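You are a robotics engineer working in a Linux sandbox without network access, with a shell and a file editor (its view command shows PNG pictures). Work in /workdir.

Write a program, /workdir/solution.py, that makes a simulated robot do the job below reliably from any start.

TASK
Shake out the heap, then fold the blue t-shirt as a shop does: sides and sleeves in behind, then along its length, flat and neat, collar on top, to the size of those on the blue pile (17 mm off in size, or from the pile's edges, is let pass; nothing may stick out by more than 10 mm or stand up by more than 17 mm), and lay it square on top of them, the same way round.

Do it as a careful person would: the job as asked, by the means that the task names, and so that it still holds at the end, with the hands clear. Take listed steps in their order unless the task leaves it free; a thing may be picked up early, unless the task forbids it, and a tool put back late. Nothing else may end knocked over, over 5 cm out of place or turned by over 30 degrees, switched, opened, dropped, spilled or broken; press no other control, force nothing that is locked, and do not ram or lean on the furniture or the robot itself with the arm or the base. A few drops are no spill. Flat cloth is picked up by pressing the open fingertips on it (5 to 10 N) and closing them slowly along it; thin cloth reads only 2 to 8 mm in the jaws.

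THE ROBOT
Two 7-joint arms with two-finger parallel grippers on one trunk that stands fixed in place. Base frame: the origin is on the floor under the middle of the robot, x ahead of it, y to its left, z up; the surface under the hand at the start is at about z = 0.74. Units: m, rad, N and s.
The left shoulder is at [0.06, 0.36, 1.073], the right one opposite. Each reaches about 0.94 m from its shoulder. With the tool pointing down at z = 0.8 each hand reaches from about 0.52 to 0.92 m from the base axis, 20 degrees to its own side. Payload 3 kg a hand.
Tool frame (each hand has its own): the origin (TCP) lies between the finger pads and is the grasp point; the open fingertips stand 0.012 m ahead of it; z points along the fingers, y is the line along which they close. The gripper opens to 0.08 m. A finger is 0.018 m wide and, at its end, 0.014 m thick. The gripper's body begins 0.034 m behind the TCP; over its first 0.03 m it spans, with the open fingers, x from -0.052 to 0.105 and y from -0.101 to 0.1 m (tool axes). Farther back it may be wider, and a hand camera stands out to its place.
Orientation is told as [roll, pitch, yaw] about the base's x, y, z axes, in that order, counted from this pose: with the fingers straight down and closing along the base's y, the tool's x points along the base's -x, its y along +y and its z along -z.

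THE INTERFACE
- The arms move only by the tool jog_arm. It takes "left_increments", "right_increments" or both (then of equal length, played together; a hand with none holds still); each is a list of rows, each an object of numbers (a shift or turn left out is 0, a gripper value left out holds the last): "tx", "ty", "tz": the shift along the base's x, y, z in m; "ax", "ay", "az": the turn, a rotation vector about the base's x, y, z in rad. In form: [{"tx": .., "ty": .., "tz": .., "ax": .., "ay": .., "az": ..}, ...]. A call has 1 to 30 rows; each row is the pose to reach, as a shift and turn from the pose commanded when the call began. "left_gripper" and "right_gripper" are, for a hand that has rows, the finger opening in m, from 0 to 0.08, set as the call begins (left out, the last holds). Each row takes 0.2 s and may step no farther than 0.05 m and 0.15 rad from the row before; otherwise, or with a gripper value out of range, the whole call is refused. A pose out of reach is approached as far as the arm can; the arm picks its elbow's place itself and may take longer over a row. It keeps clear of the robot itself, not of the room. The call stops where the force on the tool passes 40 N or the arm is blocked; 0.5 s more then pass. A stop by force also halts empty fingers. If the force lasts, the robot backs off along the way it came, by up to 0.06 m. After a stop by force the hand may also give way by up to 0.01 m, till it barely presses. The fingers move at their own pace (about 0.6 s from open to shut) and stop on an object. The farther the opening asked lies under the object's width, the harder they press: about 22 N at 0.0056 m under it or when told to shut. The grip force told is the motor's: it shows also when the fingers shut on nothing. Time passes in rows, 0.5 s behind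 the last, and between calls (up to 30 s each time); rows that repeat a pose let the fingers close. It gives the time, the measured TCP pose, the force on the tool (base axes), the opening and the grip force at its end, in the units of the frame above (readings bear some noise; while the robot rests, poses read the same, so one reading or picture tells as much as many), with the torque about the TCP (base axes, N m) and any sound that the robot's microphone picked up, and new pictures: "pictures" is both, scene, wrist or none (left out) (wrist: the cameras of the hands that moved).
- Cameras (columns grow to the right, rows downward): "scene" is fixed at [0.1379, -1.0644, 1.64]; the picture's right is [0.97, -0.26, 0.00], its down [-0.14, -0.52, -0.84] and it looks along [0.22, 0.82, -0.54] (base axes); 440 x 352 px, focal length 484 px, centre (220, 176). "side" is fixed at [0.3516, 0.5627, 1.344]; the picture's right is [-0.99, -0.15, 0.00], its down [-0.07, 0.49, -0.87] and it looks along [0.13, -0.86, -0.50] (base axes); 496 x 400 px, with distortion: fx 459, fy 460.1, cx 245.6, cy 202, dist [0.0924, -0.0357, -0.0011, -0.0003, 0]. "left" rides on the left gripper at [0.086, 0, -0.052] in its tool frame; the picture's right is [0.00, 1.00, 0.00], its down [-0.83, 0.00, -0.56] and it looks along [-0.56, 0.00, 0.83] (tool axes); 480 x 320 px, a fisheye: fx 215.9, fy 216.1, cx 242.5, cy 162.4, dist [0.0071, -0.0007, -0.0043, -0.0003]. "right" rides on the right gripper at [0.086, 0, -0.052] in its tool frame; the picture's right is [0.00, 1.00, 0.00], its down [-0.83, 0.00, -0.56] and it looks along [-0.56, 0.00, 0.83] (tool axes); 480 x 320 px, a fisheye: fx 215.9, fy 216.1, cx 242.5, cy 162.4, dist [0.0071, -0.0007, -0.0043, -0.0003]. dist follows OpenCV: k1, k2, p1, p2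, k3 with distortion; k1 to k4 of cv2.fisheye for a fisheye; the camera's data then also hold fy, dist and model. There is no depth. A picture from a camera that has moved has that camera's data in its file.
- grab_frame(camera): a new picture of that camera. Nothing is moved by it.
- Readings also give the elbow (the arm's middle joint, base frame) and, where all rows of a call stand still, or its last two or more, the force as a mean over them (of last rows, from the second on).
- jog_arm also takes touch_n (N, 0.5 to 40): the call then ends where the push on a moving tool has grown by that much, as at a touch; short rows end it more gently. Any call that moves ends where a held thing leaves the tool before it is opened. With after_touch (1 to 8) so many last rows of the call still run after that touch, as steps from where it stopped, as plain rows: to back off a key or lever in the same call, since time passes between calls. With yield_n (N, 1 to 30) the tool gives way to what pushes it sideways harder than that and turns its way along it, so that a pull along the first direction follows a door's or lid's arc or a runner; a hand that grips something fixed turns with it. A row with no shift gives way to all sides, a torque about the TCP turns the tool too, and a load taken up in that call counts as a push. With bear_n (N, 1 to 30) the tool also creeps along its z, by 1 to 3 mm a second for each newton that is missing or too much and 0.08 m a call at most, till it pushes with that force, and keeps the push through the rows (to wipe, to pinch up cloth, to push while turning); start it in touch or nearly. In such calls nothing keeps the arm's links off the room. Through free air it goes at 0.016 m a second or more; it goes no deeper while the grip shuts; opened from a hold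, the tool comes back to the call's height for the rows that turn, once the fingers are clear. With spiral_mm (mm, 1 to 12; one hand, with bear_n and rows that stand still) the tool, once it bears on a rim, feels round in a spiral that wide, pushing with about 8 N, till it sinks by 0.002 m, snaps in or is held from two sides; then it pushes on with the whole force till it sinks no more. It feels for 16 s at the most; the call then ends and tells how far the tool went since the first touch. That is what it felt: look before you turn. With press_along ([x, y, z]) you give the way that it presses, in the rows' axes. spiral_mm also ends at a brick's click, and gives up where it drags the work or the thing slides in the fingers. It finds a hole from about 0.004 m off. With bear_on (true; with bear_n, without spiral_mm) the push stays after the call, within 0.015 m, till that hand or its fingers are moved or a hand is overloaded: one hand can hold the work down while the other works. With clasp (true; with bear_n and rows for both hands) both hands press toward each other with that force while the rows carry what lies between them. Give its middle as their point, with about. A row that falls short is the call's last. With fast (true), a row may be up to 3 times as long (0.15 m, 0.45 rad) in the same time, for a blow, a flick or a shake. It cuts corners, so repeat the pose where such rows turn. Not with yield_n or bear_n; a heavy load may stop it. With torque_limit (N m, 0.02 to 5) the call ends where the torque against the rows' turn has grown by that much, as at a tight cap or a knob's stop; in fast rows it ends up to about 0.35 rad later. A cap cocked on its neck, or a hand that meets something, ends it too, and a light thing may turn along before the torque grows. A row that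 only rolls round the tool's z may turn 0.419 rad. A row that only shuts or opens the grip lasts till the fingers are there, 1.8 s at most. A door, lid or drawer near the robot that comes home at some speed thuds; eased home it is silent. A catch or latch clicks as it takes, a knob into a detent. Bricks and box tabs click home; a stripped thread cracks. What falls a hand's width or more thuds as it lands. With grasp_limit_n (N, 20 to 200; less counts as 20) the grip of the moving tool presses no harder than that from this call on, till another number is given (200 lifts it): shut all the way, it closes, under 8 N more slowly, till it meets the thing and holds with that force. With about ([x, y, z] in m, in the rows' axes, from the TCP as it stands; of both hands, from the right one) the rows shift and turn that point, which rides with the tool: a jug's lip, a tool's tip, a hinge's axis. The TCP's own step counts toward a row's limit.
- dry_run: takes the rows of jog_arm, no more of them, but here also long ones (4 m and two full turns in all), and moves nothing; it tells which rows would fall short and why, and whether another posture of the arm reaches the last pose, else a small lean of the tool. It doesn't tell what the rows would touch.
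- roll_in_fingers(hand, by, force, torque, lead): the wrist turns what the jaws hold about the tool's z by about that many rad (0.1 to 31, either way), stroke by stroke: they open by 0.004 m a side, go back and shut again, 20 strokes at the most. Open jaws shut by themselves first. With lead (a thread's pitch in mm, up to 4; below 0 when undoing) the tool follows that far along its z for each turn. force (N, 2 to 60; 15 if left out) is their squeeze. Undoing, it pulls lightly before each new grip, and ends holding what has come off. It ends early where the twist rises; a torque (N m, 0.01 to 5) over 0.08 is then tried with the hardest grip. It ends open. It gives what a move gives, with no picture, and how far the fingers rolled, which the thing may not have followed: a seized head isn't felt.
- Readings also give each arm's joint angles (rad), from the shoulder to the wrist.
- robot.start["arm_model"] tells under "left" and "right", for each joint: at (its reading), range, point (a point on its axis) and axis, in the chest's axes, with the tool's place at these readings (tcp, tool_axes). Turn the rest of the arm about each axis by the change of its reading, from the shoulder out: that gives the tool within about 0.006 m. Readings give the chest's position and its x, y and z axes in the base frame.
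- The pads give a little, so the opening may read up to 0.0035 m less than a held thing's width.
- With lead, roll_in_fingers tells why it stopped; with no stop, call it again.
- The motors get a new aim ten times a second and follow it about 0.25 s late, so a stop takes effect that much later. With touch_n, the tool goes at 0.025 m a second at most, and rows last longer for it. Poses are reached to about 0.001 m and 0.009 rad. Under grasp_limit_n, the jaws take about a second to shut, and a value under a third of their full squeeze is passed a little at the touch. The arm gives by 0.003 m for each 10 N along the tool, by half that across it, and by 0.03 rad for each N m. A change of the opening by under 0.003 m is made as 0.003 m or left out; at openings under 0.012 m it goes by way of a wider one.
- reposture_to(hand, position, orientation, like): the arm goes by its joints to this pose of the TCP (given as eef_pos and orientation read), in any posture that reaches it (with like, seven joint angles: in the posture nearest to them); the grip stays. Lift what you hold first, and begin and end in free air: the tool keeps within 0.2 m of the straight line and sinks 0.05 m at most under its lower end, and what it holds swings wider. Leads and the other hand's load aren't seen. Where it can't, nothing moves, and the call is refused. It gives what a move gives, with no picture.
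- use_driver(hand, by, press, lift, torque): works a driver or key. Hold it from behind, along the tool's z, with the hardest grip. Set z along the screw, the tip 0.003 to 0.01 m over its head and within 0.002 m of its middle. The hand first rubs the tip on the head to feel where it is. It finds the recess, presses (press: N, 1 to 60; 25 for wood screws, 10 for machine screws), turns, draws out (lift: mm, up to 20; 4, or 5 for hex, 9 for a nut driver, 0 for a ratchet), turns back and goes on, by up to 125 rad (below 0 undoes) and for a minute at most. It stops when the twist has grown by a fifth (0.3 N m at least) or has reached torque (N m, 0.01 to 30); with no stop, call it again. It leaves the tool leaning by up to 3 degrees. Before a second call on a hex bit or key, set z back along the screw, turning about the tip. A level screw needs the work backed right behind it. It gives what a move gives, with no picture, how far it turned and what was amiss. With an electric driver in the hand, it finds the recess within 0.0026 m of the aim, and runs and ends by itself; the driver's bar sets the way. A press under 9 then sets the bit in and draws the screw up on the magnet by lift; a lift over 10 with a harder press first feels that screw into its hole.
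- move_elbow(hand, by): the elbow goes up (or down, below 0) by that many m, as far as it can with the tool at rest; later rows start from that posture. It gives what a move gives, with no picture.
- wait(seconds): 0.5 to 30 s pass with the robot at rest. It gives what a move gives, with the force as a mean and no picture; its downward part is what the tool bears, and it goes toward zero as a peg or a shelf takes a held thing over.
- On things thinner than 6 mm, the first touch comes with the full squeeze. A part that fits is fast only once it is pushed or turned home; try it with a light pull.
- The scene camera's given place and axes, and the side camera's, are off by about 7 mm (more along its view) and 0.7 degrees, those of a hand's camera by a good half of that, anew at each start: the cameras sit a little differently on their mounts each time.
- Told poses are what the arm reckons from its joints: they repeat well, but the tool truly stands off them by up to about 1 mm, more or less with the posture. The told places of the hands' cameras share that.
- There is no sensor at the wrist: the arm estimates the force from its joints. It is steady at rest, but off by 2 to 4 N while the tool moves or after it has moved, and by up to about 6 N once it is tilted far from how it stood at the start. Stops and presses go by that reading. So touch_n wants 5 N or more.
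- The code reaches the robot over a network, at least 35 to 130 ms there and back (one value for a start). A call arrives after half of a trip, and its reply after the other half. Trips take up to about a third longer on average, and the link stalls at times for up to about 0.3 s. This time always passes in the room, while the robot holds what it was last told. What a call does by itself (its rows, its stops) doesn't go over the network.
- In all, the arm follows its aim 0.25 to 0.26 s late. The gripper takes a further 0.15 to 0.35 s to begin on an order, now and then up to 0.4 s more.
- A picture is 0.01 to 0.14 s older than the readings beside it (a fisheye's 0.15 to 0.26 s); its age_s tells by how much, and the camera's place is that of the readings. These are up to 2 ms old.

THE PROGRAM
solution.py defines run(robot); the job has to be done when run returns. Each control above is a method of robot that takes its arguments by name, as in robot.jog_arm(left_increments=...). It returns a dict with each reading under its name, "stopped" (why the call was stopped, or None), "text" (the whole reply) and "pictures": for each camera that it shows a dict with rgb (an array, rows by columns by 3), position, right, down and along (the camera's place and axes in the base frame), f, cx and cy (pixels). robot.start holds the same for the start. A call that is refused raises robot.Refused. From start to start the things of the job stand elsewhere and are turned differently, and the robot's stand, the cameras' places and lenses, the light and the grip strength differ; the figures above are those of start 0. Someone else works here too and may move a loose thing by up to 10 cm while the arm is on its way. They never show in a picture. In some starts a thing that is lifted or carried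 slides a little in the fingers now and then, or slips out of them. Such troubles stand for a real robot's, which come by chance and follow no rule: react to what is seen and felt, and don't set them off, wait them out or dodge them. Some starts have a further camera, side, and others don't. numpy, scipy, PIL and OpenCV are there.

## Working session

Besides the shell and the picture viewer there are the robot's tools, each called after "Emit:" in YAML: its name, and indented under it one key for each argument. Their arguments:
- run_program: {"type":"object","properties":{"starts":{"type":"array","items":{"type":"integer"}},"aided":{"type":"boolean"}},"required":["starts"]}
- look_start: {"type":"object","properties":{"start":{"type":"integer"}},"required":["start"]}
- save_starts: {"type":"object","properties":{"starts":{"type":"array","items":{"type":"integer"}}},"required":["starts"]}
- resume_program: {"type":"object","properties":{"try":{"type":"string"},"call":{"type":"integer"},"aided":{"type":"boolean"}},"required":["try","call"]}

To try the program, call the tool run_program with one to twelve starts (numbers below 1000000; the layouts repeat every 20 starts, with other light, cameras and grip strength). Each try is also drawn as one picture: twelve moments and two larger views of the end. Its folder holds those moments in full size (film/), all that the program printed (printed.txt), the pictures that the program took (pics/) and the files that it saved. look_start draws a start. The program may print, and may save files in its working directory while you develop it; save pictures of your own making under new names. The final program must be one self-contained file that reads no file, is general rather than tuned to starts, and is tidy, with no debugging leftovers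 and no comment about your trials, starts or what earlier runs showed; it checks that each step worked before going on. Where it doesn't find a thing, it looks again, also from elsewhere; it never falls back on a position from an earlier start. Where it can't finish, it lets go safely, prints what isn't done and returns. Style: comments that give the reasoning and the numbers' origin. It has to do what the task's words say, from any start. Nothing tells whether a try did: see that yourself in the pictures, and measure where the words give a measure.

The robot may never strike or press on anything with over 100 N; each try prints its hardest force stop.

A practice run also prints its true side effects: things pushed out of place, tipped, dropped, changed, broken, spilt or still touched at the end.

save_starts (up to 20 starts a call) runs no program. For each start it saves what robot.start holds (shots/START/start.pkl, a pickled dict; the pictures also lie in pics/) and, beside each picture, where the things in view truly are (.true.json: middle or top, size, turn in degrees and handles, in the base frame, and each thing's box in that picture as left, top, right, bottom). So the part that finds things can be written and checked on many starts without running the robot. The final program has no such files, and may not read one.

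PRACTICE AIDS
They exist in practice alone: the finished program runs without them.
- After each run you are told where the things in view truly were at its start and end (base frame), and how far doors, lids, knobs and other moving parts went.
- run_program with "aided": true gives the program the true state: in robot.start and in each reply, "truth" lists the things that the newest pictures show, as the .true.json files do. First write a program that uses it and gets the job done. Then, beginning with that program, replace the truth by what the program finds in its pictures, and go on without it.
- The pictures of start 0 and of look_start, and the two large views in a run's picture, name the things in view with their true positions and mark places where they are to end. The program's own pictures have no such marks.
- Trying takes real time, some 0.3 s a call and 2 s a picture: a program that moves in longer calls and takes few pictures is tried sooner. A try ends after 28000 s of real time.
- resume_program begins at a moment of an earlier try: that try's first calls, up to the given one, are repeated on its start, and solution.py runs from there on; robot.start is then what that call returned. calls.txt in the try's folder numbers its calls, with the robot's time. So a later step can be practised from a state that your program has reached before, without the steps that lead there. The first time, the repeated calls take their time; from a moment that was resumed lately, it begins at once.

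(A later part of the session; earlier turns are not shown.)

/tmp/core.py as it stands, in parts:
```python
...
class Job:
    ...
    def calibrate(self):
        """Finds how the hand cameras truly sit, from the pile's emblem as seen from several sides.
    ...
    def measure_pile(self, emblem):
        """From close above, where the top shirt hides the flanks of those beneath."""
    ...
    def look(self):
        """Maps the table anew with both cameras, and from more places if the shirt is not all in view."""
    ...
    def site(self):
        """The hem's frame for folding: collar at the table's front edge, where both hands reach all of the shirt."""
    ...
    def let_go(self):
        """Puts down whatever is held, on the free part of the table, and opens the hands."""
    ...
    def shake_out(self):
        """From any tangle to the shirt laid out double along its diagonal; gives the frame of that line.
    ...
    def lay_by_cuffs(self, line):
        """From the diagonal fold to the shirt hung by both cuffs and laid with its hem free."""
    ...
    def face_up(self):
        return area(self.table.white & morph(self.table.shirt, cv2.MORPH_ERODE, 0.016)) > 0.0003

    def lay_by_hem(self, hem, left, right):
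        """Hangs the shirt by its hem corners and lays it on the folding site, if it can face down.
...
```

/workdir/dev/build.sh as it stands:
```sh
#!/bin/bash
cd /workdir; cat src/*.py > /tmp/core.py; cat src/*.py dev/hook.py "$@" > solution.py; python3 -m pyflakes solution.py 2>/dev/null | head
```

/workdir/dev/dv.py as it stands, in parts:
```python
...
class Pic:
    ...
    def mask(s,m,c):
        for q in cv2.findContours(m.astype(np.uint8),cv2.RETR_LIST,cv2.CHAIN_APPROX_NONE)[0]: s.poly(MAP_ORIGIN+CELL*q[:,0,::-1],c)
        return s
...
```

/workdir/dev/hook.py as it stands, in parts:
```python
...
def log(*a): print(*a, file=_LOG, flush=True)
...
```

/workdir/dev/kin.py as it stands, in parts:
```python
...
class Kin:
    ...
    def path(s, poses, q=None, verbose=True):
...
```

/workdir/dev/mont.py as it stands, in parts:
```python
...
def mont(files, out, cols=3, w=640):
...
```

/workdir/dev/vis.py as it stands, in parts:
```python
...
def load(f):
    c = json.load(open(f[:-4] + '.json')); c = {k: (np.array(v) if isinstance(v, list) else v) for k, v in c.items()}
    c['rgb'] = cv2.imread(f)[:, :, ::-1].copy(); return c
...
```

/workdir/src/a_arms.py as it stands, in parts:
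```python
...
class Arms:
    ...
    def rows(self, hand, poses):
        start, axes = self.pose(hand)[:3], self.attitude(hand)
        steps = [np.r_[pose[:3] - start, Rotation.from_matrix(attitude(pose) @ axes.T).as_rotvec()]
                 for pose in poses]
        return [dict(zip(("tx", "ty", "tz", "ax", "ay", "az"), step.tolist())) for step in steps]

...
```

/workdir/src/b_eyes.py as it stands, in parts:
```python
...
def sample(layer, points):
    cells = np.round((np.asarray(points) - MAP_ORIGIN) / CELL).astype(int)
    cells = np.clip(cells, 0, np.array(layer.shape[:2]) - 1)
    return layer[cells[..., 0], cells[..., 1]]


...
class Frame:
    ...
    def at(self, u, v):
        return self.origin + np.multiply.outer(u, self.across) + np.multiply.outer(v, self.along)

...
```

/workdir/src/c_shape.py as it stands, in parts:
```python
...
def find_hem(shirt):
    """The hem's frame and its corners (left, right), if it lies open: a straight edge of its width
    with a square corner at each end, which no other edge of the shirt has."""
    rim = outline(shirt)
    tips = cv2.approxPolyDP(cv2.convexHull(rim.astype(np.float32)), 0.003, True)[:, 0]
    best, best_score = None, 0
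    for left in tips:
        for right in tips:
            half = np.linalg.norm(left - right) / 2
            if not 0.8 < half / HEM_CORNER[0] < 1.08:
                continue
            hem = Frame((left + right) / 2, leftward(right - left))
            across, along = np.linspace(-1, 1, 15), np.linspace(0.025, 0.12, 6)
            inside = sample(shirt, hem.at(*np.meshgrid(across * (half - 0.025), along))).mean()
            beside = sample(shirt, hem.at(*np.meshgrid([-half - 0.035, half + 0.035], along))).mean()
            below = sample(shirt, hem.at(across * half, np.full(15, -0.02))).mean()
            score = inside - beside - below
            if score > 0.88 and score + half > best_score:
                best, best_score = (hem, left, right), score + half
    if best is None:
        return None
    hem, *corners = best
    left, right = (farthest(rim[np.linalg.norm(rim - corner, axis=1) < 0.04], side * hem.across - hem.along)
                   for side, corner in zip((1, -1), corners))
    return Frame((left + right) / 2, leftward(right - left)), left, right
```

```bash
cd /workdir && cat dev/hook.py dev/x2.py dev/fake.py dev/dv.py dev/mont.py dev/show.py dev/lg.sh dev/last.py; ls runs; nproc; free -g
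```

```text
# ---- development logging (not part of the final program)
import time as _time, json as _json
_LOG = open('log.txt', 'w'); _T0 = _time.time(); _N = [0]
def log(*a): print(*a, file=_LOG, flush=True)
_call = Arms.call
def _logged(self, name, **kw):
    try: res = _call(self, name, **kw)
    except Setback as e:
        _N[0] += 1; log(f'[{_N[0]}] REFUSED', e); raise
    _N[0] += 1; s = self.state
    import sys
    f = sys._getframe(1); chain = []
    while f is not None and len(chain) < 8:
        if f.f_code.co_name not in ('follow', 'move', 'dash', 'stay', 'run', '<module>', '<dictcomp>', 'wrapper'): chain.append(f.f_code.co_name)
        if f.f_code.co_name == 'run': break
        f = f.f_back
    if name == 'grab_frame': log(f"[{_N[0]}] snap {kw['camera']} {'<'.join(chain[:3])}")
    else:
        log(f"[{_N[0]}] {'<'.join(chain[:3])} {name if name != 'jog_arm' else ''} t={s['time']} real={_time.time()-_T0:.0f}", *[f"{h[0].upper()}{np.round(self.pose(h), 3).tolist()} w={s[h+'_width']} F={s[h+'_contact_force']}" for h in HANDS if h + '_increments' in kw or kw.get('hand') == h], 'STOP ' + str(res['stopped']) if res.get('stopped') else '')
        extra = [l for l in res['text'].split('\n') if l and not l.startswith(('time', 'left_', 'right_', 'chest', 'pictures', 'truth', 'left joints', 'right joints', 'stops so'))]
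        if extra: log('      TEXT', extra)
        log('      Q', s['left_joint angles'], s['right_joint angles'])
    t = res.get('truth')
    if t and name == 'grab_frame':
        for o in (t['things'] if isinstance(t, dict) else t):
            if 't-shirt' in o['name']: log('   TRUTH', _json.dumps({k: v for k, v in o.items() if k != 'box'}))
    return res
Arms.call = _logged
def overlay(job, tag='', pts=()):
    try:
        T = job.table; V = T._views
        near = np.argmin([np.abs(MAP_XY[..., 1] - v.eye[1]) + 9 * ~v.seen + 1e-3 * i for i, v in enumerate(V)], axis=0)
        im = np.clip(np.take_along_axis(np.stack([v.colour for v in V]), near[None, ..., None], 0)[0], 0, 255).astype(np.uint8)[..., ::-1].copy()
        np.savez_compressed('map_%03d.npz' % _N[0], im=im, shirt=T.shirt if T.shirt is not None else T.things & False, things=T.things, white=T.white, edge=T.edge, middle=job.middle)
    except Exception as e: log('overlay failed', e)
_tinit = Table.__init__
def _tinit2(self, views, *a): self._views = views; _tinit(self, views, *a)
Table.__init__ = _tinit2
def _wrap(name):
    f = getattr(Job, name)
    def wrapper(self, *a, **k):
        if name != 'look': log(f'>>> {name} at call {_N[0]} t={self.arms.state["time"]}')
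        try: r = f(self, *a, **k)
        except Setback as e:
            log(f'!!! {name} at call {_N[0]}: {e}'); raise
        if name == 'look': overlay(self); log(f'=== look at call {_N[0]} area={area(self.table.shirt):.4f}')
        if name in ('stretch', 'measure_pile', 'site'): log('    ->', r if name == 'stretch' else vars(self.pile if name == 'measure_pile' else r))
        return r
    setattr(Job, name, wrapper)
for _n in 'look stretch measure_pile site calibrate shake_out lay_by_cuffs lay_by_hem let_go fold fold_side fold_length stack spread_sleeve'.split():
    if hasattr(Job, _n): _wrap(_n)

def run(robot):
    job = Job(robot); job.measure_pile(job.calibrate())
    line = None; finals = 0; shakes = 0; hems = 0
    for step in range(12):
        try:
            job.look(); job.site()
            if finals >= 3: break
            hem = find_hem(job.table.shirt); log('HEM', hem and (hem[1], hem[2]), 'face up', job.face_up())
            last, line = line, None
            if hem:
                job.pace = (0.035, 0.11, 0.02)[finals]
                finals += job.lay_by_hem(*hem)
            elif last: job.lay_by_cuffs(last)
            elif shakes < 2:
                shakes += 1; line = job.shake_out()
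            else: break
        except Setback as e:
            job.let_go()
        if _time.time() - _T0 > 1800: job.look(); break
"""A kinematic stand-in for the robot, with a drawn table, to catch crashes before a real run."""
import sys, os, pickle, copy; sys.path[:0] = ['/workdir', '/workdir/dev']; os.makedirs('/tmp/fake', exist_ok=True); os.chdir('/tmp/fake')
import numpy as np, cv2, solution as S
from scipy.spatial.transform import Rotation as Rot
ST = pickle.load(open('/workdir/shots/0/start.pkl', 'rb'))
BLUE, WOOD, WHITE = (55, 90, 160), (200, 150, 90), (230, 228, 220)
def inpoly(P, poly):
    m = S.polygon_mask(poly); return S.sample(m, P)
class Fake:
    class Refused(Exception): pass
    def __init__(s, shapes):
        s.start = copy.deepcopy(ST); s.st = {k: v for k, v in s.start.items() if k != 'pictures'}; s.shapes = shapes; s.k = 0; s.stopped = None
        for h in S.HANDS: s.st[h + '_joint angles'] = [0] * 7
    def R(s, h): return Rot.from_euler('xyz', s.st[h + '_orientation']).as_matrix() @ S.FINGERS_DOWN
    def out(s, **k): return {**copy.deepcopy(s.st), 'stopped': None, 'text': '', **k}
    def jog_arm(s, **a):
        held = all(0.001 < s.st[h + '_width'] < 0.02 for h in S.HANDS); anyheld = any(0.001 < s.st[h + '_width'] < 0.02 for h in S.HANDS)
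        for h in S.HANDS:
            rows = a.get(h + '_increments')
            if not rows: continue
            assert len(rows) <= 30
            last = np.zeros(6); k = 3 if a.get('fast') else 1
            for r in rows:
                v = np.array([r[c] for c in ('tx', 'ty', 'tz', 'ax', 'ay', 'az')])
                assert np.linalg.norm(v[:3] - last[:3]) <= 0.05 * k + 1e-6, ('long', v, last)
                assert (Rot.from_rotvec(v[3:]) * Rot.from_rotvec(last[3:]).inv()).magnitude() <= 0.15 * k + 1e-6, ('turn', v, last)
                last = v
            if 'touch_n' in a: last = last * 0.7
            R = Rot.from_rotvec(last[3:]).as_matrix() @ s.R(h)
            s.st[h + '_eef_pos'] = (np.array(s.st[h + '_eef_pos']) + last[:3]).tolist(); s.st[h + '_orientation'] = Rot.from_matrix(R @ S.FINGERS_DOWN).as_euler('xyz').tolist()
            if h + '_gripper' in a: s.st[h + '_width'] = max(a[h + '_gripper'], 0.004)
        if anyheld and not any(0.001 < s.st[h + '_width'] < 0.02 for h in S.HANDS): s.k += 1
        s.st['time'] = round(s.st['time'] + 0.2 * len(rows or a.get('left_increments')) + 0.5, 1)
        return s.out(stopped='touch' if 'touch_n' in a else None)
    def reposture_to(s, **a): return s.out()
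    def wait(s, **a): return s.out()
    def grab_frame(s, camera):
        p = dict(ST['pictures'][camera]); R = s.R(camera); p['position'] = np.array(s.st[camera + '_eef_pos']) + R @ S.CAMERA_ON_HAND
        c, n = np.cos(S.CAMERA_SLANT), np.sin(S.CAMERA_SLANT)
        p['right'], p['down'], p['along'] = R[:, 1], R @ [-c, 0, -n], R @ [-n, 0, c]
        u, v = np.meshgrid((np.arange(480) - p['cx']) / p['f'], (np.arange(320) - p['cy']) / p['fy']); t = np.hypot(u, v) + 1e-9
        d = (np.sin(t) / t)[..., None] * (u[..., None] * p['right'] + v[..., None] * p['down']) + np.cos(t)[..., None] * p['along']
        def hit(z): return p['position'][:2] + d[..., :2] * ((z - p['position'][2]) / np.minimum(d[..., 2:], -1e-3))
        P = hit(0.74); im = np.full((320, 480, 3), 150, np.uint8); im[(P[..., 0] > 0.255) & (P[..., 0] < 0.895) & (P[..., 1] > -0.52)] = WOOD
        im[(P[..., 0] > 0.3) & (P[..., 0] < 0.7) & (P[..., 1] > 0.345)] = (30, 130, 120); im[(P[..., 0] > 0.64) & (P[..., 0] < 0.87) & (P[..., 1] < -0.22)] = WHITE
        polys, ball = s.shapes[min(s.k, len(s.shapes) - 1)]
        for q in polys: im[inpoly(P, q)] = BLUE
        if ball is not None: im[np.linalg.norm(P - ball, axis=-1) < 0.046] = WHITE
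        P = hit(0.777); F = S.Frame((0.44, -0.33), S.heading(0.2)); u, v = F.local(P)
        im[(abs(u) < 0.088) & (abs(v) < 0.107)] = BLUE; im[np.hypot(u, v + 0.033) < 0.046] = WHITE; im[(abs(u) < 0.055) & (abs(v + 0.095) < 0.006)] = WHITE
        p['rgb'] = cv2.GaussianBlur(im, (0, 0), 0.7); return s.out(pictures={camera: p})
def flat(o, a, up):
    F = S.Frame(o, S.heading(a)); return [F.at(*S.SHIRT.T)], (F.at(0, 0.3) if up else None)
if __name__ == '__main__':
    heap = ([np.array([[0.35, -0.15], [0.5, -0.15], [0.53, 0], [0.4, 0.05]])], None)
    diag = ([np.array([[0.64, -0.19], [0.33, -0.04], [0.38, 0.17], [0.53, 0.27], [0.64, 0.31]])], None)
    X = flat((0.72, 0.05), np.pi, False); F = S.Frame((0.72, 0.05), (-1, 0))
    def cut(lo, hi, v0=0): return [F.at(np.clip(S.SHIRT[:, 0], lo, hi), np.maximum(S.SHIRT[:, 1], v0))], None
    pack = ([F.at(np.array([-0.09, 0.09, 0.09, -0.09]), np.array([0, 0, 0.205, 0.205]))], F.at(0, 0.11))
    shapes = [heap, diag, flat((0.35, 0.05), 0, False), flat((0.525, -0.09), np.pi / 2, False), X, X, cut(-0.09, 1), cut(-0.09, 1), cut(-0.09, 0.09), pack, ([], None)]
    S.run(Fake(shapes)); os.system("grep -E '^(>>>|!!!|===|HEM|    ->)' /tmp/fake/log.txt | cut -c1-200; grep '^\\[' /tmp/fake/log.txt | tail -2")
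import sys,glob,json,os,pickle; sys.path[:0]=['/tmp','/workdir/dev']
from core import *; from vis import load; from mont import mont
def truth(d,name):
    T={}
    for l in open(d+'/log.txt'):
        if 'TRUTH' in l:
            o=json.loads(l.split('TRUTH')[1])
            if o['name']==name and (name=='blue t-shirt' or o['centre'][2]>0.765): T=o
    return T
class Pic:
    def __init__(s,colour,xr,yr,k=2):
        s.xr,s.yr,s.k=xr,yr,k
        i0,j0=np.round((np.array([xr[0],yr[0]])-MAP_ORIGIN)/CELL).astype(int); i1,j1=np.round((np.array([xr[1],yr[1]])-MAP_ORIGIN)/CELL).astype(int)
        i0=max(i0,0); j0=max(j0,0); i1=min(i1,colour.shape[0]-1); j1=min(j1,colour.shape[1]-1)
        s.top=MAP_ORIGIN+CELL*np.array([i1,j1])
        im=np.clip(colour[i0:i1+1,j0:j1+1][::-1,::-1,::-1],0,255).astype(np.uint8)
        s.im=cv2.resize(im,None,fx=k,fy=k,interpolation=cv2.INTER_CUBIC)
    def px(s,P): return (((s.top-np.atleast_2d(P)[:,:2])/CELL+0.5)*s.k-0.5)[:,::-1]
    def poly(s,P,c,closed=True): cv2.polylines(s.im,[np.round(s.px(P)*16).astype(np.int32)],closed,c,1,cv2.LINE_AA,4); return s
    def dot(s,P,c,r=3):
        for p in s.px(P): cv2.circle(s.im,tuple(np.round(p).astype(int)),r,c,-1)
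        return s
    def mask(s,m,c):
        for q in cv2.findContours(m.astype(np.uint8),cv2.RETR_LIST,cv2.CHAIN_APPROX_NONE)[0]: s.poly(MAP_ORIGIN+CELL*q[:,0,::-1],c)
        return s
    def text(s,t,y=12): cv2.putText(s.im,t,(2,y),0,0.45,(0,255,255),1); return s
def box(t):
    V=heading(np.radians(t['yaw']+90)); U=leftward(V); c=np.array(t['centre'][:2])
    return [c+a*U*t['size'][0]/2+b*V*t['size'][1]/2 for a,b in ((1,1),(1,-1),(-1,-1),(-1,1))]
import sys, cv2, numpy as np, os
def mont(files, out, cols=3, w=640):
    ims = []
    for f in files:
        im = cv2.imread(f) if isinstance(f, str) else f
        im = cv2.resize(im, (w, int(im.shape[0] * w / im.shape[1])), interpolation=cv2.INTER_CUBIC if im.shape[1] < w else cv2.INTER_AREA)
        if isinstance(f, str): cv2.putText(im, os.path.basename(f)[:-4], (3, 14), 0, 0.5, (0, 255, 255), 1)
        ims.append(im)
    rows = []
    for i in range(0, len(ims), cols):
        r = ims[i:i + cols]; h = max(a.shape[0] for a in r)
        r = [np.pad(a, ((0, h - a.shape[0]), (0, 0), (0, 0))) for a in r]; r += [np.zeros((h, w, 3), np.uint8)] * (cols - len(r))
        rows.append(np.hstack(r))
    cv2.imwrite(out, np.vstack(rows))
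if __name__ == '__main__':
    mont(sys.argv[3:], '/workdir/view/m.png', int(sys.argv[1]), int(sys.argv[2]))
import sys, glob; sys.path.insert(0,'/workdir/dev')
from vis import *; from mont import mont
# usage: show.py run cols width spec...   spec: NNN (raw) or oNNN (ortho)
d=glob.glob('/workdir/runs/%s*'%sys.argv[1])[0]+'/pics/'
ims=[]; xr=(0.28,0.86); yr=(-0.22,0.36); z=0.744
for s in sys.argv[4:]:
    if s.startswith('r='): v=list(map(float,s[2:].split(','))); xr=v[:2]; yr=v[2:4]; z=v[4] if len(v)>4 else z; continue
    f=glob.glob(d+'%03d_*.png'%int(s.lstrip('o')))[0]
    ims.append(ortho(load(f),z=z,xr=xr,yr=yr) if s[0]=='o' else f)
mont(ims,'/workdir/view/m.png',int(sys.argv[2]),int(sys.argv[3]))
#!/bin/bash
grep -v '^      Q' /workdir/runs/$1*/log.txt | awk '!(/TRUTH/ && $0==p){print} {p=$0}' | sed -e 's/stop=None //' -e "s/'corners'.*'top_z'/top_z/" | cut -c1-${2:-230}
import sys, glob, os, subprocess
# ortho views of all wrist pictures taken from high up, then the side views
import json
d=glob.glob('/workdir/runs/%s*'%sys.argv[1])[0]+'/pics/'
o=[];s=[]
for f in sorted(glob.glob(d+'*.png')):
    n=os.path.basename(f)[:3]
    if 'side' in f: s.append(n)
    elif 'scene' not in f and json.load(open(f[:-4]+'.json'))['position'][2]>1.05: o.append('o'+n)
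k=len(o); subprocess.run(['python3','/workdir/dev/show.py',sys.argv[1],str(min(k,3)),'560',sys.argv[2] if len(sys.argv)>2 else 'r=0.24,0.82,-0.22,0.36']+o+s[-k:])
002_start3
003_start0
004_start0
004_start1
004_start3
004_start5
005_start0
006_start0
007_start0
008_start0
009_start0
010_start0
011_start0
012_start0
013_start0
014_start0
015_start0
016_start0
017_start0
018_start0
019_start0
019_start10
019_start13
019_start14
019_start15
019_start16
019_start18
019_start19
019_start3
019_start4
019_start5
019_start7
2
               total        used        free      shared  buff/cache   available
Mem:               3           0           3           0           0           3
Swap:              0           0           0
```

```bash
cd /workdir && python3 - <<'E'
import re
s=open('src/c_shape.py').read()
s=s.replace("inside = sample(shirt, hem.at(*np.meshgrid(across * (half - 0.025), along))).mean()","inside = sample(shirt, hem.at(*np.meshgrid(across * (half - 0.022), along))).mean(axis=0).min()")
s=s.replace("if score > 0.88 and","if score > 0.8 and")
open('src/c_shape.py','w').write(s)
E
cat > dev/x2.py <<'E'

def run(robot):
    job = Job(robot); job.measure_pile(job.calibrate())
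    line = None; finals = 0; shakes = 0; failed = 0
    for step in range(12):
        try:
            job.look(); job.site()
            if finals >= 3: break
            hem = find_hem(job.table.shirt); log('HEM', hem and (hem[1], hem[2]), 'face up', job.face_up())
            last, line = line, None
            if last: job.lay_by_cuffs(last)
            elif hem and failed < 2:
                job.pace = (0.035, 0.11, 0.02)[finals]
                finals += job.lay_by_hem(*hem)
            elif shakes < 2:
                shakes += 1; line = job.shake_out()
            else: break
            failed = 0
        except Setback as e:
            failed += 1
            job.let_go()
        if _time.time() - _T0 > 1800: job.look(); break
E
dev/build.sh dev/x2.py; python3 dev/fake.py | uniq | tail -60
```

```text
>>> calibrate at call 0 t=0.0
>>> measure_pile at call 18 t=16.6
    -> {'origin': array([ 0.44066758, -0.32972977]), 'along': array([0.9799247 , 0.19936793]), 'across': array([-0.19936793,  0.9799247 ]), 'width': np.float64(0.17479872670674113), 'length': np.float
=== look at call 27 area=0.0251
>>> site at call 27 t=22.4
    -> {'origin': array([0.723, 0.05 ]), 'along': array([-1.,  0.]), 'across': array([-0., -1.])}
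HEM None face up False
>>> shake_out at call 27 t=22.4
>>> stretch at call 55 t=66.6
    -> 0.45699999999999996
=== look at call 66 area=0.1028
>>> site at call 66 t=81.3
    -> {'origin': array([0.723, 0.045]), 'along': array([-1.,  0.]), 'across': array([-0., -1.])}
HEM None face up False
>>> lay_by_cuffs at call 66 t=81.3
!!! lay_by_cuffs at call 66: no room for the right hand at the cloth
>>> let_go at call 66 t=81.3
=== look at call 70 area=0.1027
>>> site at call 70 t=82.9
    -> {'origin': array([0.723, 0.045]), 'along': array([-1.,  0.]), 'across': array([-0., -1.])}
HEM None face up False
>>> shake_out at call 70 t=82.9
!!! shake_out at call 80: no room for the left hand at the cloth
>>> let_go at call 80 t=99.0
=== look at call 88 area=0.1405
>>> site at call 88 t=103.4
    -> {'origin': array([0.723, 0.05 ]), 'along': array([-1.,  0.]), 'across': array([-0., -1.])}
HEM (array([0.352, 0.202]), array([ 0.354, -0.104])) face up False
[87] snap left picture<look
[88] snap right picture<look
```

Emit:
run_program:
  starts: [0,1,2,3,4,5,7,10]
  aided: true

```text
start 0: the program ran to its end; ended at 297 s after 174 calls; force stops 0; side effects: none; picture: runs/020_start0/film.png
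truly, at the start (base frame, m): blue t-shirt middle [0.42, -0.087, 0.774], its own corners (two of the hem, then the upper outer ends) [[0.409, -0.12, 0.741], [0.398, -0.063, 0.742], [0.411, 0.026, 0.741], [0.463, -0.14, 0.741]], the middle of its top edge [0.415, -0.062, 0.797], 18% lying open; folded blue t-shirt middle [0.438, -0.314, 0.771], turned -75.0 degrees; icing bottle middle [0.548, -0.59, 0.791], turned -90.0 degrees; icing bottle middle [0.468, -0.59, 0.791], turned -90.0 degrees; folded blue t-shirt middle [0.448, -0.302, 0.75], turned -77.0 degrees; icing bottle middle [0.388, -0.59, 0.791], turned -90.0 degrees; grass nozzle middle [0.498, -0.66, 0.756], turned -90.0 degrees; star nozzle middle [0.438, -0.66, 0.759], turned -90.0 degrees; washing basket middle [0.773, -0.37, 0.777], turned -90.0 degrees; round nozzle middle [0.378, -0.66, 0.758], turned -90.0 degrees
truly, at the end (base frame, m): blue t-shirt middle [0.61, 0.039, 0.745], its own corners (two of the hem, then the upper outer ends) [[0.46, 0.242, 0.742], [0.385, -0.07, 0.748], [0.598, -0.186, 0.744], [0.764, 0.251, 0.754]], the middle of its top edge [0.61, 0.056, 0.746], 70% lying open; folded blue t-shirt middle [0.438, -0.314, 0.771], turned -75.0 degrees; folded blue t-shirt middle [0.448, -0.302, 0.75], turned -77.0 degrees

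start 1: the program ran to its end; ended at 204 s after 119 calls; force stops 0; side effects: none; picture: runs/020_start1/film.png
truly, at the start (base frame, m): blue t-shirt middle [0.464, -0.082, 0.776], its own corners (two of the hem, then the upper outer ends) [[0.529, -0.083, 0.742], [0.469, -0.088, 0.741], [0.427, 0.013, 0.741], [0.517, -0.158, 0.746]], the middle of its top edge [0.376, -0.081, 0.75], 19% lying open; folded blue t-shirt middle [0.46, -0.351, 0.771], turned -90.0 degrees; folded blue t-shirt middle [0.47, -0.348, 0.75], turned -93.0 degrees; icing bottle middle [0.518, -0.59, 0.791], turned -90.0 degrees; icing bottle middle [0.598, -0.59, 0.791], turned -90.0 degrees; icing bottle middle [0.438, -0.59, 0.791], turned -90.0 degrees; washing basket middle [0.785, -0.333, 0.777], turned -93.0 degrees; small dropper bottle middle [0.358, 0.369, 0.773], turned -115.0 degrees; small dropper bottle middle [0.398, 0.411, 0.773], turned -65.0 degrees
truly, at the end (base frame, m): blue t-shirt middle [0.645, 0.066, 0.747], its own corners (two of the hem, then the upper outer ends) [[0.578, -0.197, 0.747], [0.497, 0.04, 0.754], [0.718, 0.27, 0.744], [0.479, 0.042, 0.747]], the middle of its top edge [0.668, 0.217, 0.742], 50% lying open; folded blue t-shirt middle [0.46, -0.351, 0.771], turned -90.0 degrees; small dropper bottle middle [0.398, 0.411, 0.773], turned -65.0 degrees; striped tea towel middle [0.657, 0.504, 0.767], its own corners [[0.67, 0.646, 0.766], [0.592, 0.504, 0.745], [0.738, 0.402, 0.747], [0.727, 0.488, 0.745]], 20% lying open

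start 2: the program ran to its end; ended at 239 s after 132 calls; force stops 0; side effects: none; picture: runs/020_start2/film.png
truly, at the start (base frame, m): blue t-shirt middle [0.414, -0.082, 0.776], its own corners (two of the hem, then the upper outer ends) [[0.479, -0.083, 0.742], [0.419, -0.088, 0.741], [0.377, 0.013, 0.741], [0.467, -0.158, 0.746]], the middle of its top edge [0.326, -0.081, 0.75], 19% lying open; folded blue t-shirt middle [0.445, -0.357, 0.771], turned -78.0 degrees; folded blue t-shirt middle [0.456, -0.345, 0.75], turned -81.0 degrees; icing bottle middle [0.548, -0.59, 0.791], turned -90.0 degrees; icing bottle middle [0.468, -0.59, 0.791], turned -90.0 degrees; icing bottle middle [0.388, -0.59, 0.791], turned -90.0 degrees; washing basket middle [0.737, -0.358, 0.777], turned -91.0 degrees; grass nozzle middle [0.498, -0.66, 0.756], turned -90.0 degrees; star nozzle middle [0.438, -0.66, 0.759], turned -90.0 degrees; round nozzle middle [0.378, -0.66, 0.758], turned -90.0 degrees
truly, at the end (base frame, m): blue t-shirt middle [0.544, 0.051, 0.745], its own corners (two of the hem, then the upper outer ends) [[0.695, 0.2, 0.76], [0.693, -0.104, 0.759], [0.425, -0.179, 0.748], [0.426, 0.204, 0.742]], the middle of its top edge [0.348, 0.06, 0.742], 88% lying open; folded blue t-shirt middle [0.445, -0.357, 0.771], turned -78.0 degrees; folded blue t-shirt middle [0.456, -0.345, 0.75], turned -81.0 degrees

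start 3: the program ran to its end; ended at 208 s after 121 calls; force stops 0; side effects: none; picture: runs/020_start3/film.png
truly, at the start (base frame, m): blue t-shirt middle [0.512, -0.063, 0.774], its own corners (two of the hem, then the upper outer ends) [[0.523, -0.029, 0.741], [0.534, -0.087, 0.742], [0.521, -0.175, 0.741], [0.469, -0.01, 0.741]], the middle of its top edge [0.517, -0.087, 0.797], 18% lying open; folded blue t-shirt middle [0.572, -0.302, 0.771], turned -102.0 degrees; folded blue t-shirt middle [0.581, -0.304, 0.75], turned -104.0 degrees; icing bottle middle [0.568, -0.59, 0.791], turned -90.0 degrees; icing bottle middle [0.648, -0.59, 0.791], turned -90.0 degrees; icing bottle middle [0.488, -0.59, 0.791], turned -90.0 degrees; washing basket middle [0.859, -0.371, 0.777], turned -92.0 degrees; small dropper bottle middle [0.408, 0.369, 0.773], turned -115.0 degrees; small dropper bottle middle [0.448, 0.411, 0.773], turned -65.0 degrees
truly, at the end (base frame, m): blue t-shirt middle [0.661, 0.012, 0.746], its own corners (two of the hem, then the upper outer ends) [[0.834, 0.225, 0.747], [0.592, 0.074, 0.753], [0.671, -0.226, 0.798], [0.526, 0.196, 0.742]], the middle of its top edge [0.509, -0.063, 0.744], 66% lying open; folded blue t-shirt middle [0.572, -0.302, 0.771], turned -102.0 degrees; folded blue t-shirt middle [0.581, -0.304, 0.75], turned -104.0 degrees

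start 4: the program ran to its end; ended at 197 s after 111 calls; force stops 0; side effects: none; picture: runs/020_start4/film.png
truly, at the start (base frame, m): blue t-shirt middle [0.412, -0.063, 0.774], its own corners (two of the hem, then the upper outer ends) [[0.423, -0.029, 0.741], [0.434, -0.087, 0.742], [0.421, -0.175, 0.741], [0.369, -0.01, 0.741]], the middle of its top edge [0.417, -0.087, 0.797], 18% lying open; folded blue t-shirt middle [0.457, -0.334, 0.771], turned -58.0 degrees; folded blue t-shirt middle [0.462, -0.329, 0.75], turned -60.0 degrees; icing bottle middle [0.548, -0.59, 0.791], turned -90.0 degrees; icing bottle middle [0.468, -0.59, 0.791], turned -90.0 degrees; washing basket middle [0.768, -0.348, 0.777], turned -87.0 degrees; icing bottle middle [0.388, -0.59, 0.791], turned -90.0 degrees; grass nozzle middle [0.498, -0.66, 0.756], turned -90.0 degrees; star nozzle middle [0.438, -0.66, 0.759], turned -90.0 degrees; small dropper bottle middle [0.308, 0.369, 0.773], turned -115.0 degrees; small dropper bottle middle [0.348, 0.411, 0.773], turned -65.0 degrees; round nozzle middle [0.378, -0.66, 0.758], turned -90.0 degrees
truly, at the end (base frame, m): blue t-shirt middle [0.602, 0.018, 0.747], its own corners (two of the hem, then the upper outer ends) [[0.75, 0.264, 0.75], [0.52, 0.149, 0.742], [0.489, -0.17, 0.742], [0.476, 0.11, 0.741]], the middle of its top edge [0.547, -0.133, 0.762], 54% lying open; folded blue t-shirt middle [0.457, -0.334, 0.771], turned -58.0 degrees; folded blue t-shirt middle [0.462, -0.329, 0.75], turned -60.0 degrees

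start 5: the program ran to its end; ended at 242 s after 141 calls; force stops 0; side effects: none; picture: runs/020_start5/film.png
truly, at the start (base frame, m): blue t-shirt middle [0.418, -0.068, 0.776], its own corners (two of the hem, then the upper outer ends) [[0.353, -0.067, 0.742], [0.413, -0.062, 0.741], [0.455, -0.163, 0.741], [0.365, 0.008, 0.746]], the middle of its top edge [0.506, -0.069, 0.75], 19% lying open; folded blue t-shirt middle [0.421, -0.369, 0.771], turned -80.0 degrees; folded blue t-shirt middle [0.432, -0.357, 0.75], turned -83.0 degrees; washing basket middle [0.757, -0.34, 0.777], turned -84.0 degrees; icing bottle middle [0.548, -0.59, 0.791], turned -90.0 degrees; icing bottle middle [0.468, -0.59, 0.791], turned -90.0 degrees
truly, at the end (base frame, m): blue t-shirt middle [0.525, 0.058, 0.745], its own corners (two of the hem, then the upper outer ends) [[0.741, 0.215, 0.75], [0.75, -0.052, 0.742], [0.422, -0.115, 0.741], [0.399, 0.173, 0.754]], the middle of its top edge [0.328, 0.062, 0.742], 86% lying open; folded blue t-shirt middle [0.421, -0.369, 0.771], turned -80.0 degrees; striped tea towel middle [0.607, 0.504, 0.767], its own corners [[0.62, 0.646, 0.766], [0.542, 0.504, 0.745], [0.688, 0.402, 0.747], [0.677, 0.488, 0.745]], 20% lying open

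start 7: the program ran to its end; ended at 324 s after 168 calls; force stops 0; side effects: none; picture: runs/020_start7/film.png
truly, at the start (base frame, m): blue t-shirt middle [0.42, -0.187, 0.774], its own corners (two of the hem, then the upper outer ends) [[0.409, -0.22, 0.741], [0.398, -0.163, 0.742], [0.411, -0.074, 0.741], [0.463, -0.24, 0.741]], the middle of its top edge [0.415, -0.162, 0.797], 18% lying open; folded blue t-shirt middle [0.486, -0.447, 0.771], turned -96.0 degrees; folded blue t-shirt middle [0.496, -0.45, 0.75], turned -98.0 degrees; icing bottle middle [0.388, -0.69, 0.791], turned -90.0 degrees; icing bottle middle [0.468, -0.69, 0.791], turned -90.0 degrees; icing bottle middle [0.548, -0.69, 0.791], turned -90.0 degrees; round nozzle middle [0.378, -0.76, 0.758], turned -90.0 degrees; star nozzle middle [0.438, -0.76, 0.759], turned -90.0 degrees
truly, at the end (base frame, m): blue t-shirt middle [0.602, -0.073, 0.749], its own corners (two of the hem, then the upper outer ends) [[0.446, -0.076, 0.749], [0.561, -0.343, 0.749], [0.439, -0.107, 0.741], [0.69, 0.083, 0.741]], the middle of its top edge [0.606, 0.039, 0.742], 48% lying open; folded blue t-shirt middle [0.486, -0.447, 0.771], turned -96.0 degrees; folded blue t-shirt middle [0.496, -0.45, 0.75], turned -98.0 degrees; striped tea towel middle [0.607, 0.404, 0.767], its own corners [[0.62, 0.546, 0.766], [0.542, 0.404, 0.745], [0.688, 0.302, 0.747], [0.677, 0.388, 0.745]], 20% lying open

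start 10: the program crashed; ended at 176 s after 102 calls; force stops 0; side effects: none; picture: runs/020_start10/film.png
truly, at the start (base frame, m): blue t-shirt middle [0.52, -0.087, 0.774], its own corners (two of the hem, then the upper outer ends) [[0.509, -0.121, 0.741], [0.498, -0.063, 0.742], [0.511, 0.025, 0.741], [0.563, -0.14, 0.741]], the middle of its top edge [0.515, -0.063, 0.797], 18% lying open; folded blue t-shirt middle [0.559, -0.343, 0.771], turned -105.0 degrees; folded blue t-shirt middle [0.568, -0.343, 0.75], turned -107.0 degrees; icing bottle middle [0.568, -0.59, 0.791], turned -90.0 degrees; icing bottle middle [0.648, -0.59, 0.791], turned -90.0 degrees; icing bottle middle [0.488, -0.59, 0.791], turned -90.0 degrees; washing basket middle [0.866, -0.363, 0.777], turned -91.0 degrees; grass nozzle middle [0.598, -0.66, 0.756], turned -90.0 degrees; star nozzle middle [0.538, -0.66, 0.759], turned -90.0 degrees; small dropper bottle middle [0.408, 0.369, 0.773], turned -115.0 degrees; round nozzle middle [0.478, -0.66, 0.758], turned -90.0 degrees
truly, at the end (base frame, m): blue t-shirt middle [0.677, 0.07, 0.746], its own corners (two of the hem, then the upper outer ends) [[0.541, -0.147, 0.747], [0.784, -0.144, 0.756], [0.67, 0.16, 0.751], [0.482, 0.17, 0.741]], the middle of its top edge [0.728, 0.261, 0.742], 74% lying open; folded blue t-shirt middle [0.559, -0.343, 0.771], turned -105.0 degrees; folded blue t-shirt middle [0.568, -0.343, 0.75], turned -107.0 degrees; washing basket middle [0.866, -0.363, 0.777], turned -91.0 degrees
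nt call last):
  File "solution.py", line 971, in run
    finals += job.lay_by_hem(*hem)
              ~~~~~~~~~~~~~~^^^^^^
  File "solution.py", line 949, in wrapper
    try: r = f(self, *a, **k)
             ~^^^^^^^^^^^^^^^
  File "solution.py", line 897, in lay_by_hem
    self.hang(TABLE + 0.48, 0.30)
    ~~~~~~~~~^^^^^^^^^^^^^^^^^^^^
  File "solution.py", line 838, in hang
    self.carry(low, half, np.r_[self.table.edge + 0.16, self.middle, z, 0, low[4]], step=0.045)
    ~~~~~~~~~~^^^^^^^^^^^^^^^^^^^^^^^^^^^^^^^^^^^^^^^^^^^^^^^^^^^^^^^^^^^^^^^^^^^^^^^^^^^^^^^^^
  File "solution.py", line 730, in carry
    self.arms.move(*waypoints, step=step, **options)
    ~~~~~~~~~~~~~~^^^^^^^^^^^^^^^^^^^^^^^^^^^^^^^^^^
  File "solution.py", line 184, in move
    self.follow({hand: path[1:] + path[-1:] * rest for hand, path in paths.items()}, opening, **options)
    ~~~~~~~~~~~^^^^^^^^^^^^^^^^^^^^^^^^^^^^^^^^^^^^^^^^^^^^^^^^^^^^^^^^^^^^^^^^^^^^^^^^^^^^^^^^^^^^^^^^^
  File "solution.py", line 166, in follow
    raise Setback(f"the {hand} arm fell short")
<run_path>.Setback: the left arm fell short

During handling of the above exception, another exception occurred:

Traceback (most recent call last):
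  File "solution.py", line 978, in run
    job.let_go()
    ~~~~~~~~~~^^
  File "solution.py", line 949, in wrapper
    try: r = f(self, *a, **k)
             ~^^^^^^^^^^^^^^^
  File "solution.py", line 766, in let_go
    self.rise()
    ~~~~~~~~~^^
  File "solution.py", line 546, in rise
    self.arms.dash({hand: self.arms.pose(hand) * [1, 1, 0, 1, 1, 1] + [0, 0, CLEAR, 0, 0, 0] for hand in low})
    ~~~~~~~~~~~~~~^^^^^^^^^^^^^^^^^^^^^^^^^^^^^^^^^^^^^^^^^^^^^^^^^^^^^^^^^^^^^^^^^^^^^^^^^^^^^^^^^^^^^^^^^^^^
  File "solution.py", line 188, in dash
    self.move(*waypoints, step=0.09, turn=0.3, fast=True, **options)
    ~~~~~~~~~^^^^^^^^^^^^^^^^^^^^^^^^^^^^^^^^^^^^^^^^^^^^^^^^^^^^^^^
  File "solution.py", line 184, in move
    self.follow({hand: path[1:] + path[-1:] * rest for hand, path in paths.items()}, opening, **options)
    ~~~~~~~~~~~^^^^^^^^^^^^^^^^^^^^^^^^^^^^^^^^^^^^^^^^^^^^^^^^^^^^^^^^^^^^^^^^^^^^^^^^^^^^^^^^^^^^^^^^^
  File "solution.py", line 166, in follow
    raise Setback(f"the {hand} arm fell short")
<run_path>.Setback: the left arm fell short
```

```bash
cd /workdir && for s in 0 1 2 3 4 5 7 10; do echo "--- $s"; grep -E '^(>>>|!!!|===|HEM|    -> [0-9])' runs/020_start$s/log.txt | grep -vE 'site|calibrate|measure_pile|>>> stretch' | sed -e 's/array//g' -e 's/at call //' -e 's/ t=.*//' | cut -c1-110 | tr '\n' '|' | sed -e 's/>>> //g' -e 's/=== look/L/g' -e 's/  */ /g'; echo; done
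cat > dev/maps.py <<'E'
import sys,glob; sys.path[:0]=['/tmp','/workdir/dev']
from dv import *
# maps.py run width start...  : one row per start of its look maps
run=sys.argv[1]; w=int(sys.argv[2]); rows=[]
for s in sys.argv[3:]:
    ims=[]
    sel=None
    if ':' in s: s,sel=s.split(':')
    fs=sorted(glob.glob(f'/workdir/runs/{run}_start{s}/map_*.npz'))
    if sel: fs=[fs[int(i)] for i in sel.split(',')]
    for f in fs:
        d=np.load(f); e=float(d['edge']); m=float(d['middle'])
        p=Pic(d['im'][...,::-1],(e-0.02,e+0.64),(m-0.33,m+0.33),2); p.mask(d['shirt'],(0,255,0)); p.mask(d['things'],(0,0,255))
        im=cv2.resize(p.im,(w,w),interpolation=cv2.INTER_AREA); cv2.putText(im,f's{s} {f[-7:-4]}',(2,12),0,0.45,(0,255,255),1); ims.append(im)
    rows.append(ims)
if len(rows)==1 or max(map(len,rows))==1:
    mont(sum(rows,[]),'/workdir/view/m.png',max(1,1800//w),w)
else:
    n=max(map(len,rows)); cv2.imwrite('/workdir/view/m.png',np.vstack([np.hstack(r+[np.zeros((w,w,3),np.uint8)]*(n-len(r))) for r in rows]))
E
python3 dev/maps.py 020 210 0 1 2 3 4 5 7 10
```

```text
--- 0
L 29 area=0.0251|HEM None face up False|shake_out 29| -> 0.47350051094863294|L 72 area=0.0838|HEM None face up True|lay_by_cuffs 72| -> 0.4704002623844785|L 88 area=0.1038|HEM (([0.384, 0.168]), ([ 0.432, -0.128])) face up False|lay_by_hem 88| -> 0.30280233159741526|L 105 area=0.1206|HEM (([ 0.392, -0.152]), ([ 0.69 , -0.126])) face up True|lay_by_hem 105|!!! lay_by_hem 114: the left arm fell short|let_go 114|L 120 area=0.1205|HEM (([ 0.392, -0.152]), ([ 0.69 , -0.128])) face up True|lay_by_hem 120|!!! lay_by_hem 129: the left arm fell short|let_go 129|L 135 area=0.1204|HEM (([ 0.392, -0.152]), ([ 0.688, -0.128])) face up True|shake_out 135| -> 0.4990004851482819|L 174 area=0.1037|
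--- 1
L 29 area=0.0260|HEM None face up True|shake_out 29| -> 0.5126001542614502|L 68 area=0.0701|HEM None face up False|lay_by_cuffs 68|!!! lay_by_cuffs 72: the left hand has no cloth in it|let_go 72|L 80 area=0.0700|HEM None face up False|shake_out 80| -> 0.5122000096487842|L 119 area=0.0717|
--- 2
L 29 area=0.0259|HEM None face up True|shake_out 29| -> 0.5134070176653373|L 68 area=0.1023|HEM None face up True|lay_by_cuffs 68| -> 0.4741005103100808|L 83 area=0.1074|HEM (([0.388, 0.176]), ([ 0.414, -0.13 ])) face up True|lay_by_hem 83| -> 0.30380001613944435|L 98 area=0.1341|HEM (([ 0.744, -0.122]), ([0.752, 0.17 ])) face up True|lay_by_hem 98| -> 0.30480078828728857|L 114 area=0.1177|HEM (([ 0.39 , -0.124]), ([ 0.702, -0.104])) face up True|lay_by_hem 114| -> 0.3030000647249123|L 132 area=0.1320|
--- 3
L 29 area=0.0241|HEM None face up False|shake_out 29| -> 0.4744003746876141|L 71 area=0.0693|HEM None face up False|lay_by_cuffs 71|!!! lay_by_cuffs 71: no room for the left hand at the cloth|let_go 71|L 78 area=0.0693|HEM None face up False|shake_out 78| -> 0.5138004713349152|L 121 area=0.0942|
--- 4
L 29 area=0.0243|HEM None face up False|shake_out 29| -> 0.5067028184045803|L 68 area=0.0677|HEM None face up False|lay_by_cuffs 68|!!! lay_by_cuffs 68: no room for the right hand at the cloth|let_go 68|L 72 area=0.0678|HEM None face up False|shake_out 72| -> 0.5125009643192575|L 111 area=0.0785|
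--- 5
L 28 area=0.0264|HEM None face up True|shake_out 28| -> 0.48340147118700005|L 68 area=0.0702|HEM (([0.408, 0.062]), ([ 0.446, -0.208])) face up False|lay_by_cuffs 68| -> 0.38450128040763193|L 84 area=0.1220|HEM (([ 0.436, -0.164]), ([ 0.734, -0.098])) face up False|lay_by_hem 84|!!! lay_by_hem 89: the left hand has no cloth in it|let_go 89|L 95 area=0.1237|HEM (([ 0.438, -0.164]), ([ 0.736, -0.108])) face up False|lay_by_hem 95| -> 0.30190025982450874|L 111 area=0.1267|HEM (([ 0.746, -0.064]), ([0.722, 0.212])) face up False|lay_by_hem 111| -> 0.3031000647039725|L 126 area=0.1301|HEM (([ 0.756, -0.088]), ([0.748, 0.208])) face up False|lay_by_hem 126| -> 0.30300001618122935|L 141 area=0.1275|
--- 7
L 28 area=0.0257|HEM None face up False|shake_out 28| -> 0.4797006588424603|L 67 area=0.0595|HEM None face up True|lay_by_cuffs 67| -> 0.3822021767069319|L 83 area=0.1129|HEM (([ 0.438, -0.27 ]), ([ 0.716, -0.148])) face up True|lay_by_hem 83| -> 0.30080026075608207|L 100 area=0.1206|HEM (([ 0.41 , -0.244]), ([ 0.694, -0.188])) face up True|lay_by_hem 100|!!! lay_by_hem 106: the left arm fell short|let_go 106|L 113 area=0.1203|HEM (([ 0.412, -0.244]), ([ 0.694, -0.188])) face up True|lay_by_hem 113|!!! lay_by_hem 119: the left arm fell short|let_go 119|L 126 area=0.1201|HEM (([ 0.41 , -0.244]), ([ 0.692, -0.19 ])) face up True|shake_out 126| -> 0.47110126807628583|L 168 area=0.0676|
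--- 10
L 28 area=0.0244|HEM None face up False|shake_out 28| -> 0.46120240795612344|L 71 area=0.0828|HEM None face up False|lay_by_cuffs 71| -> 0.4224029878513921|L 90 area=0.1091|HEM (([ 0.522, -0.128]), ([ 0.794, -0.14 ])) face up True|lay_by_hem 90|!!! lay_by_hem 100: the left arm fell short|let_go 100|!!! let_go 102: the left arm fell short|
```

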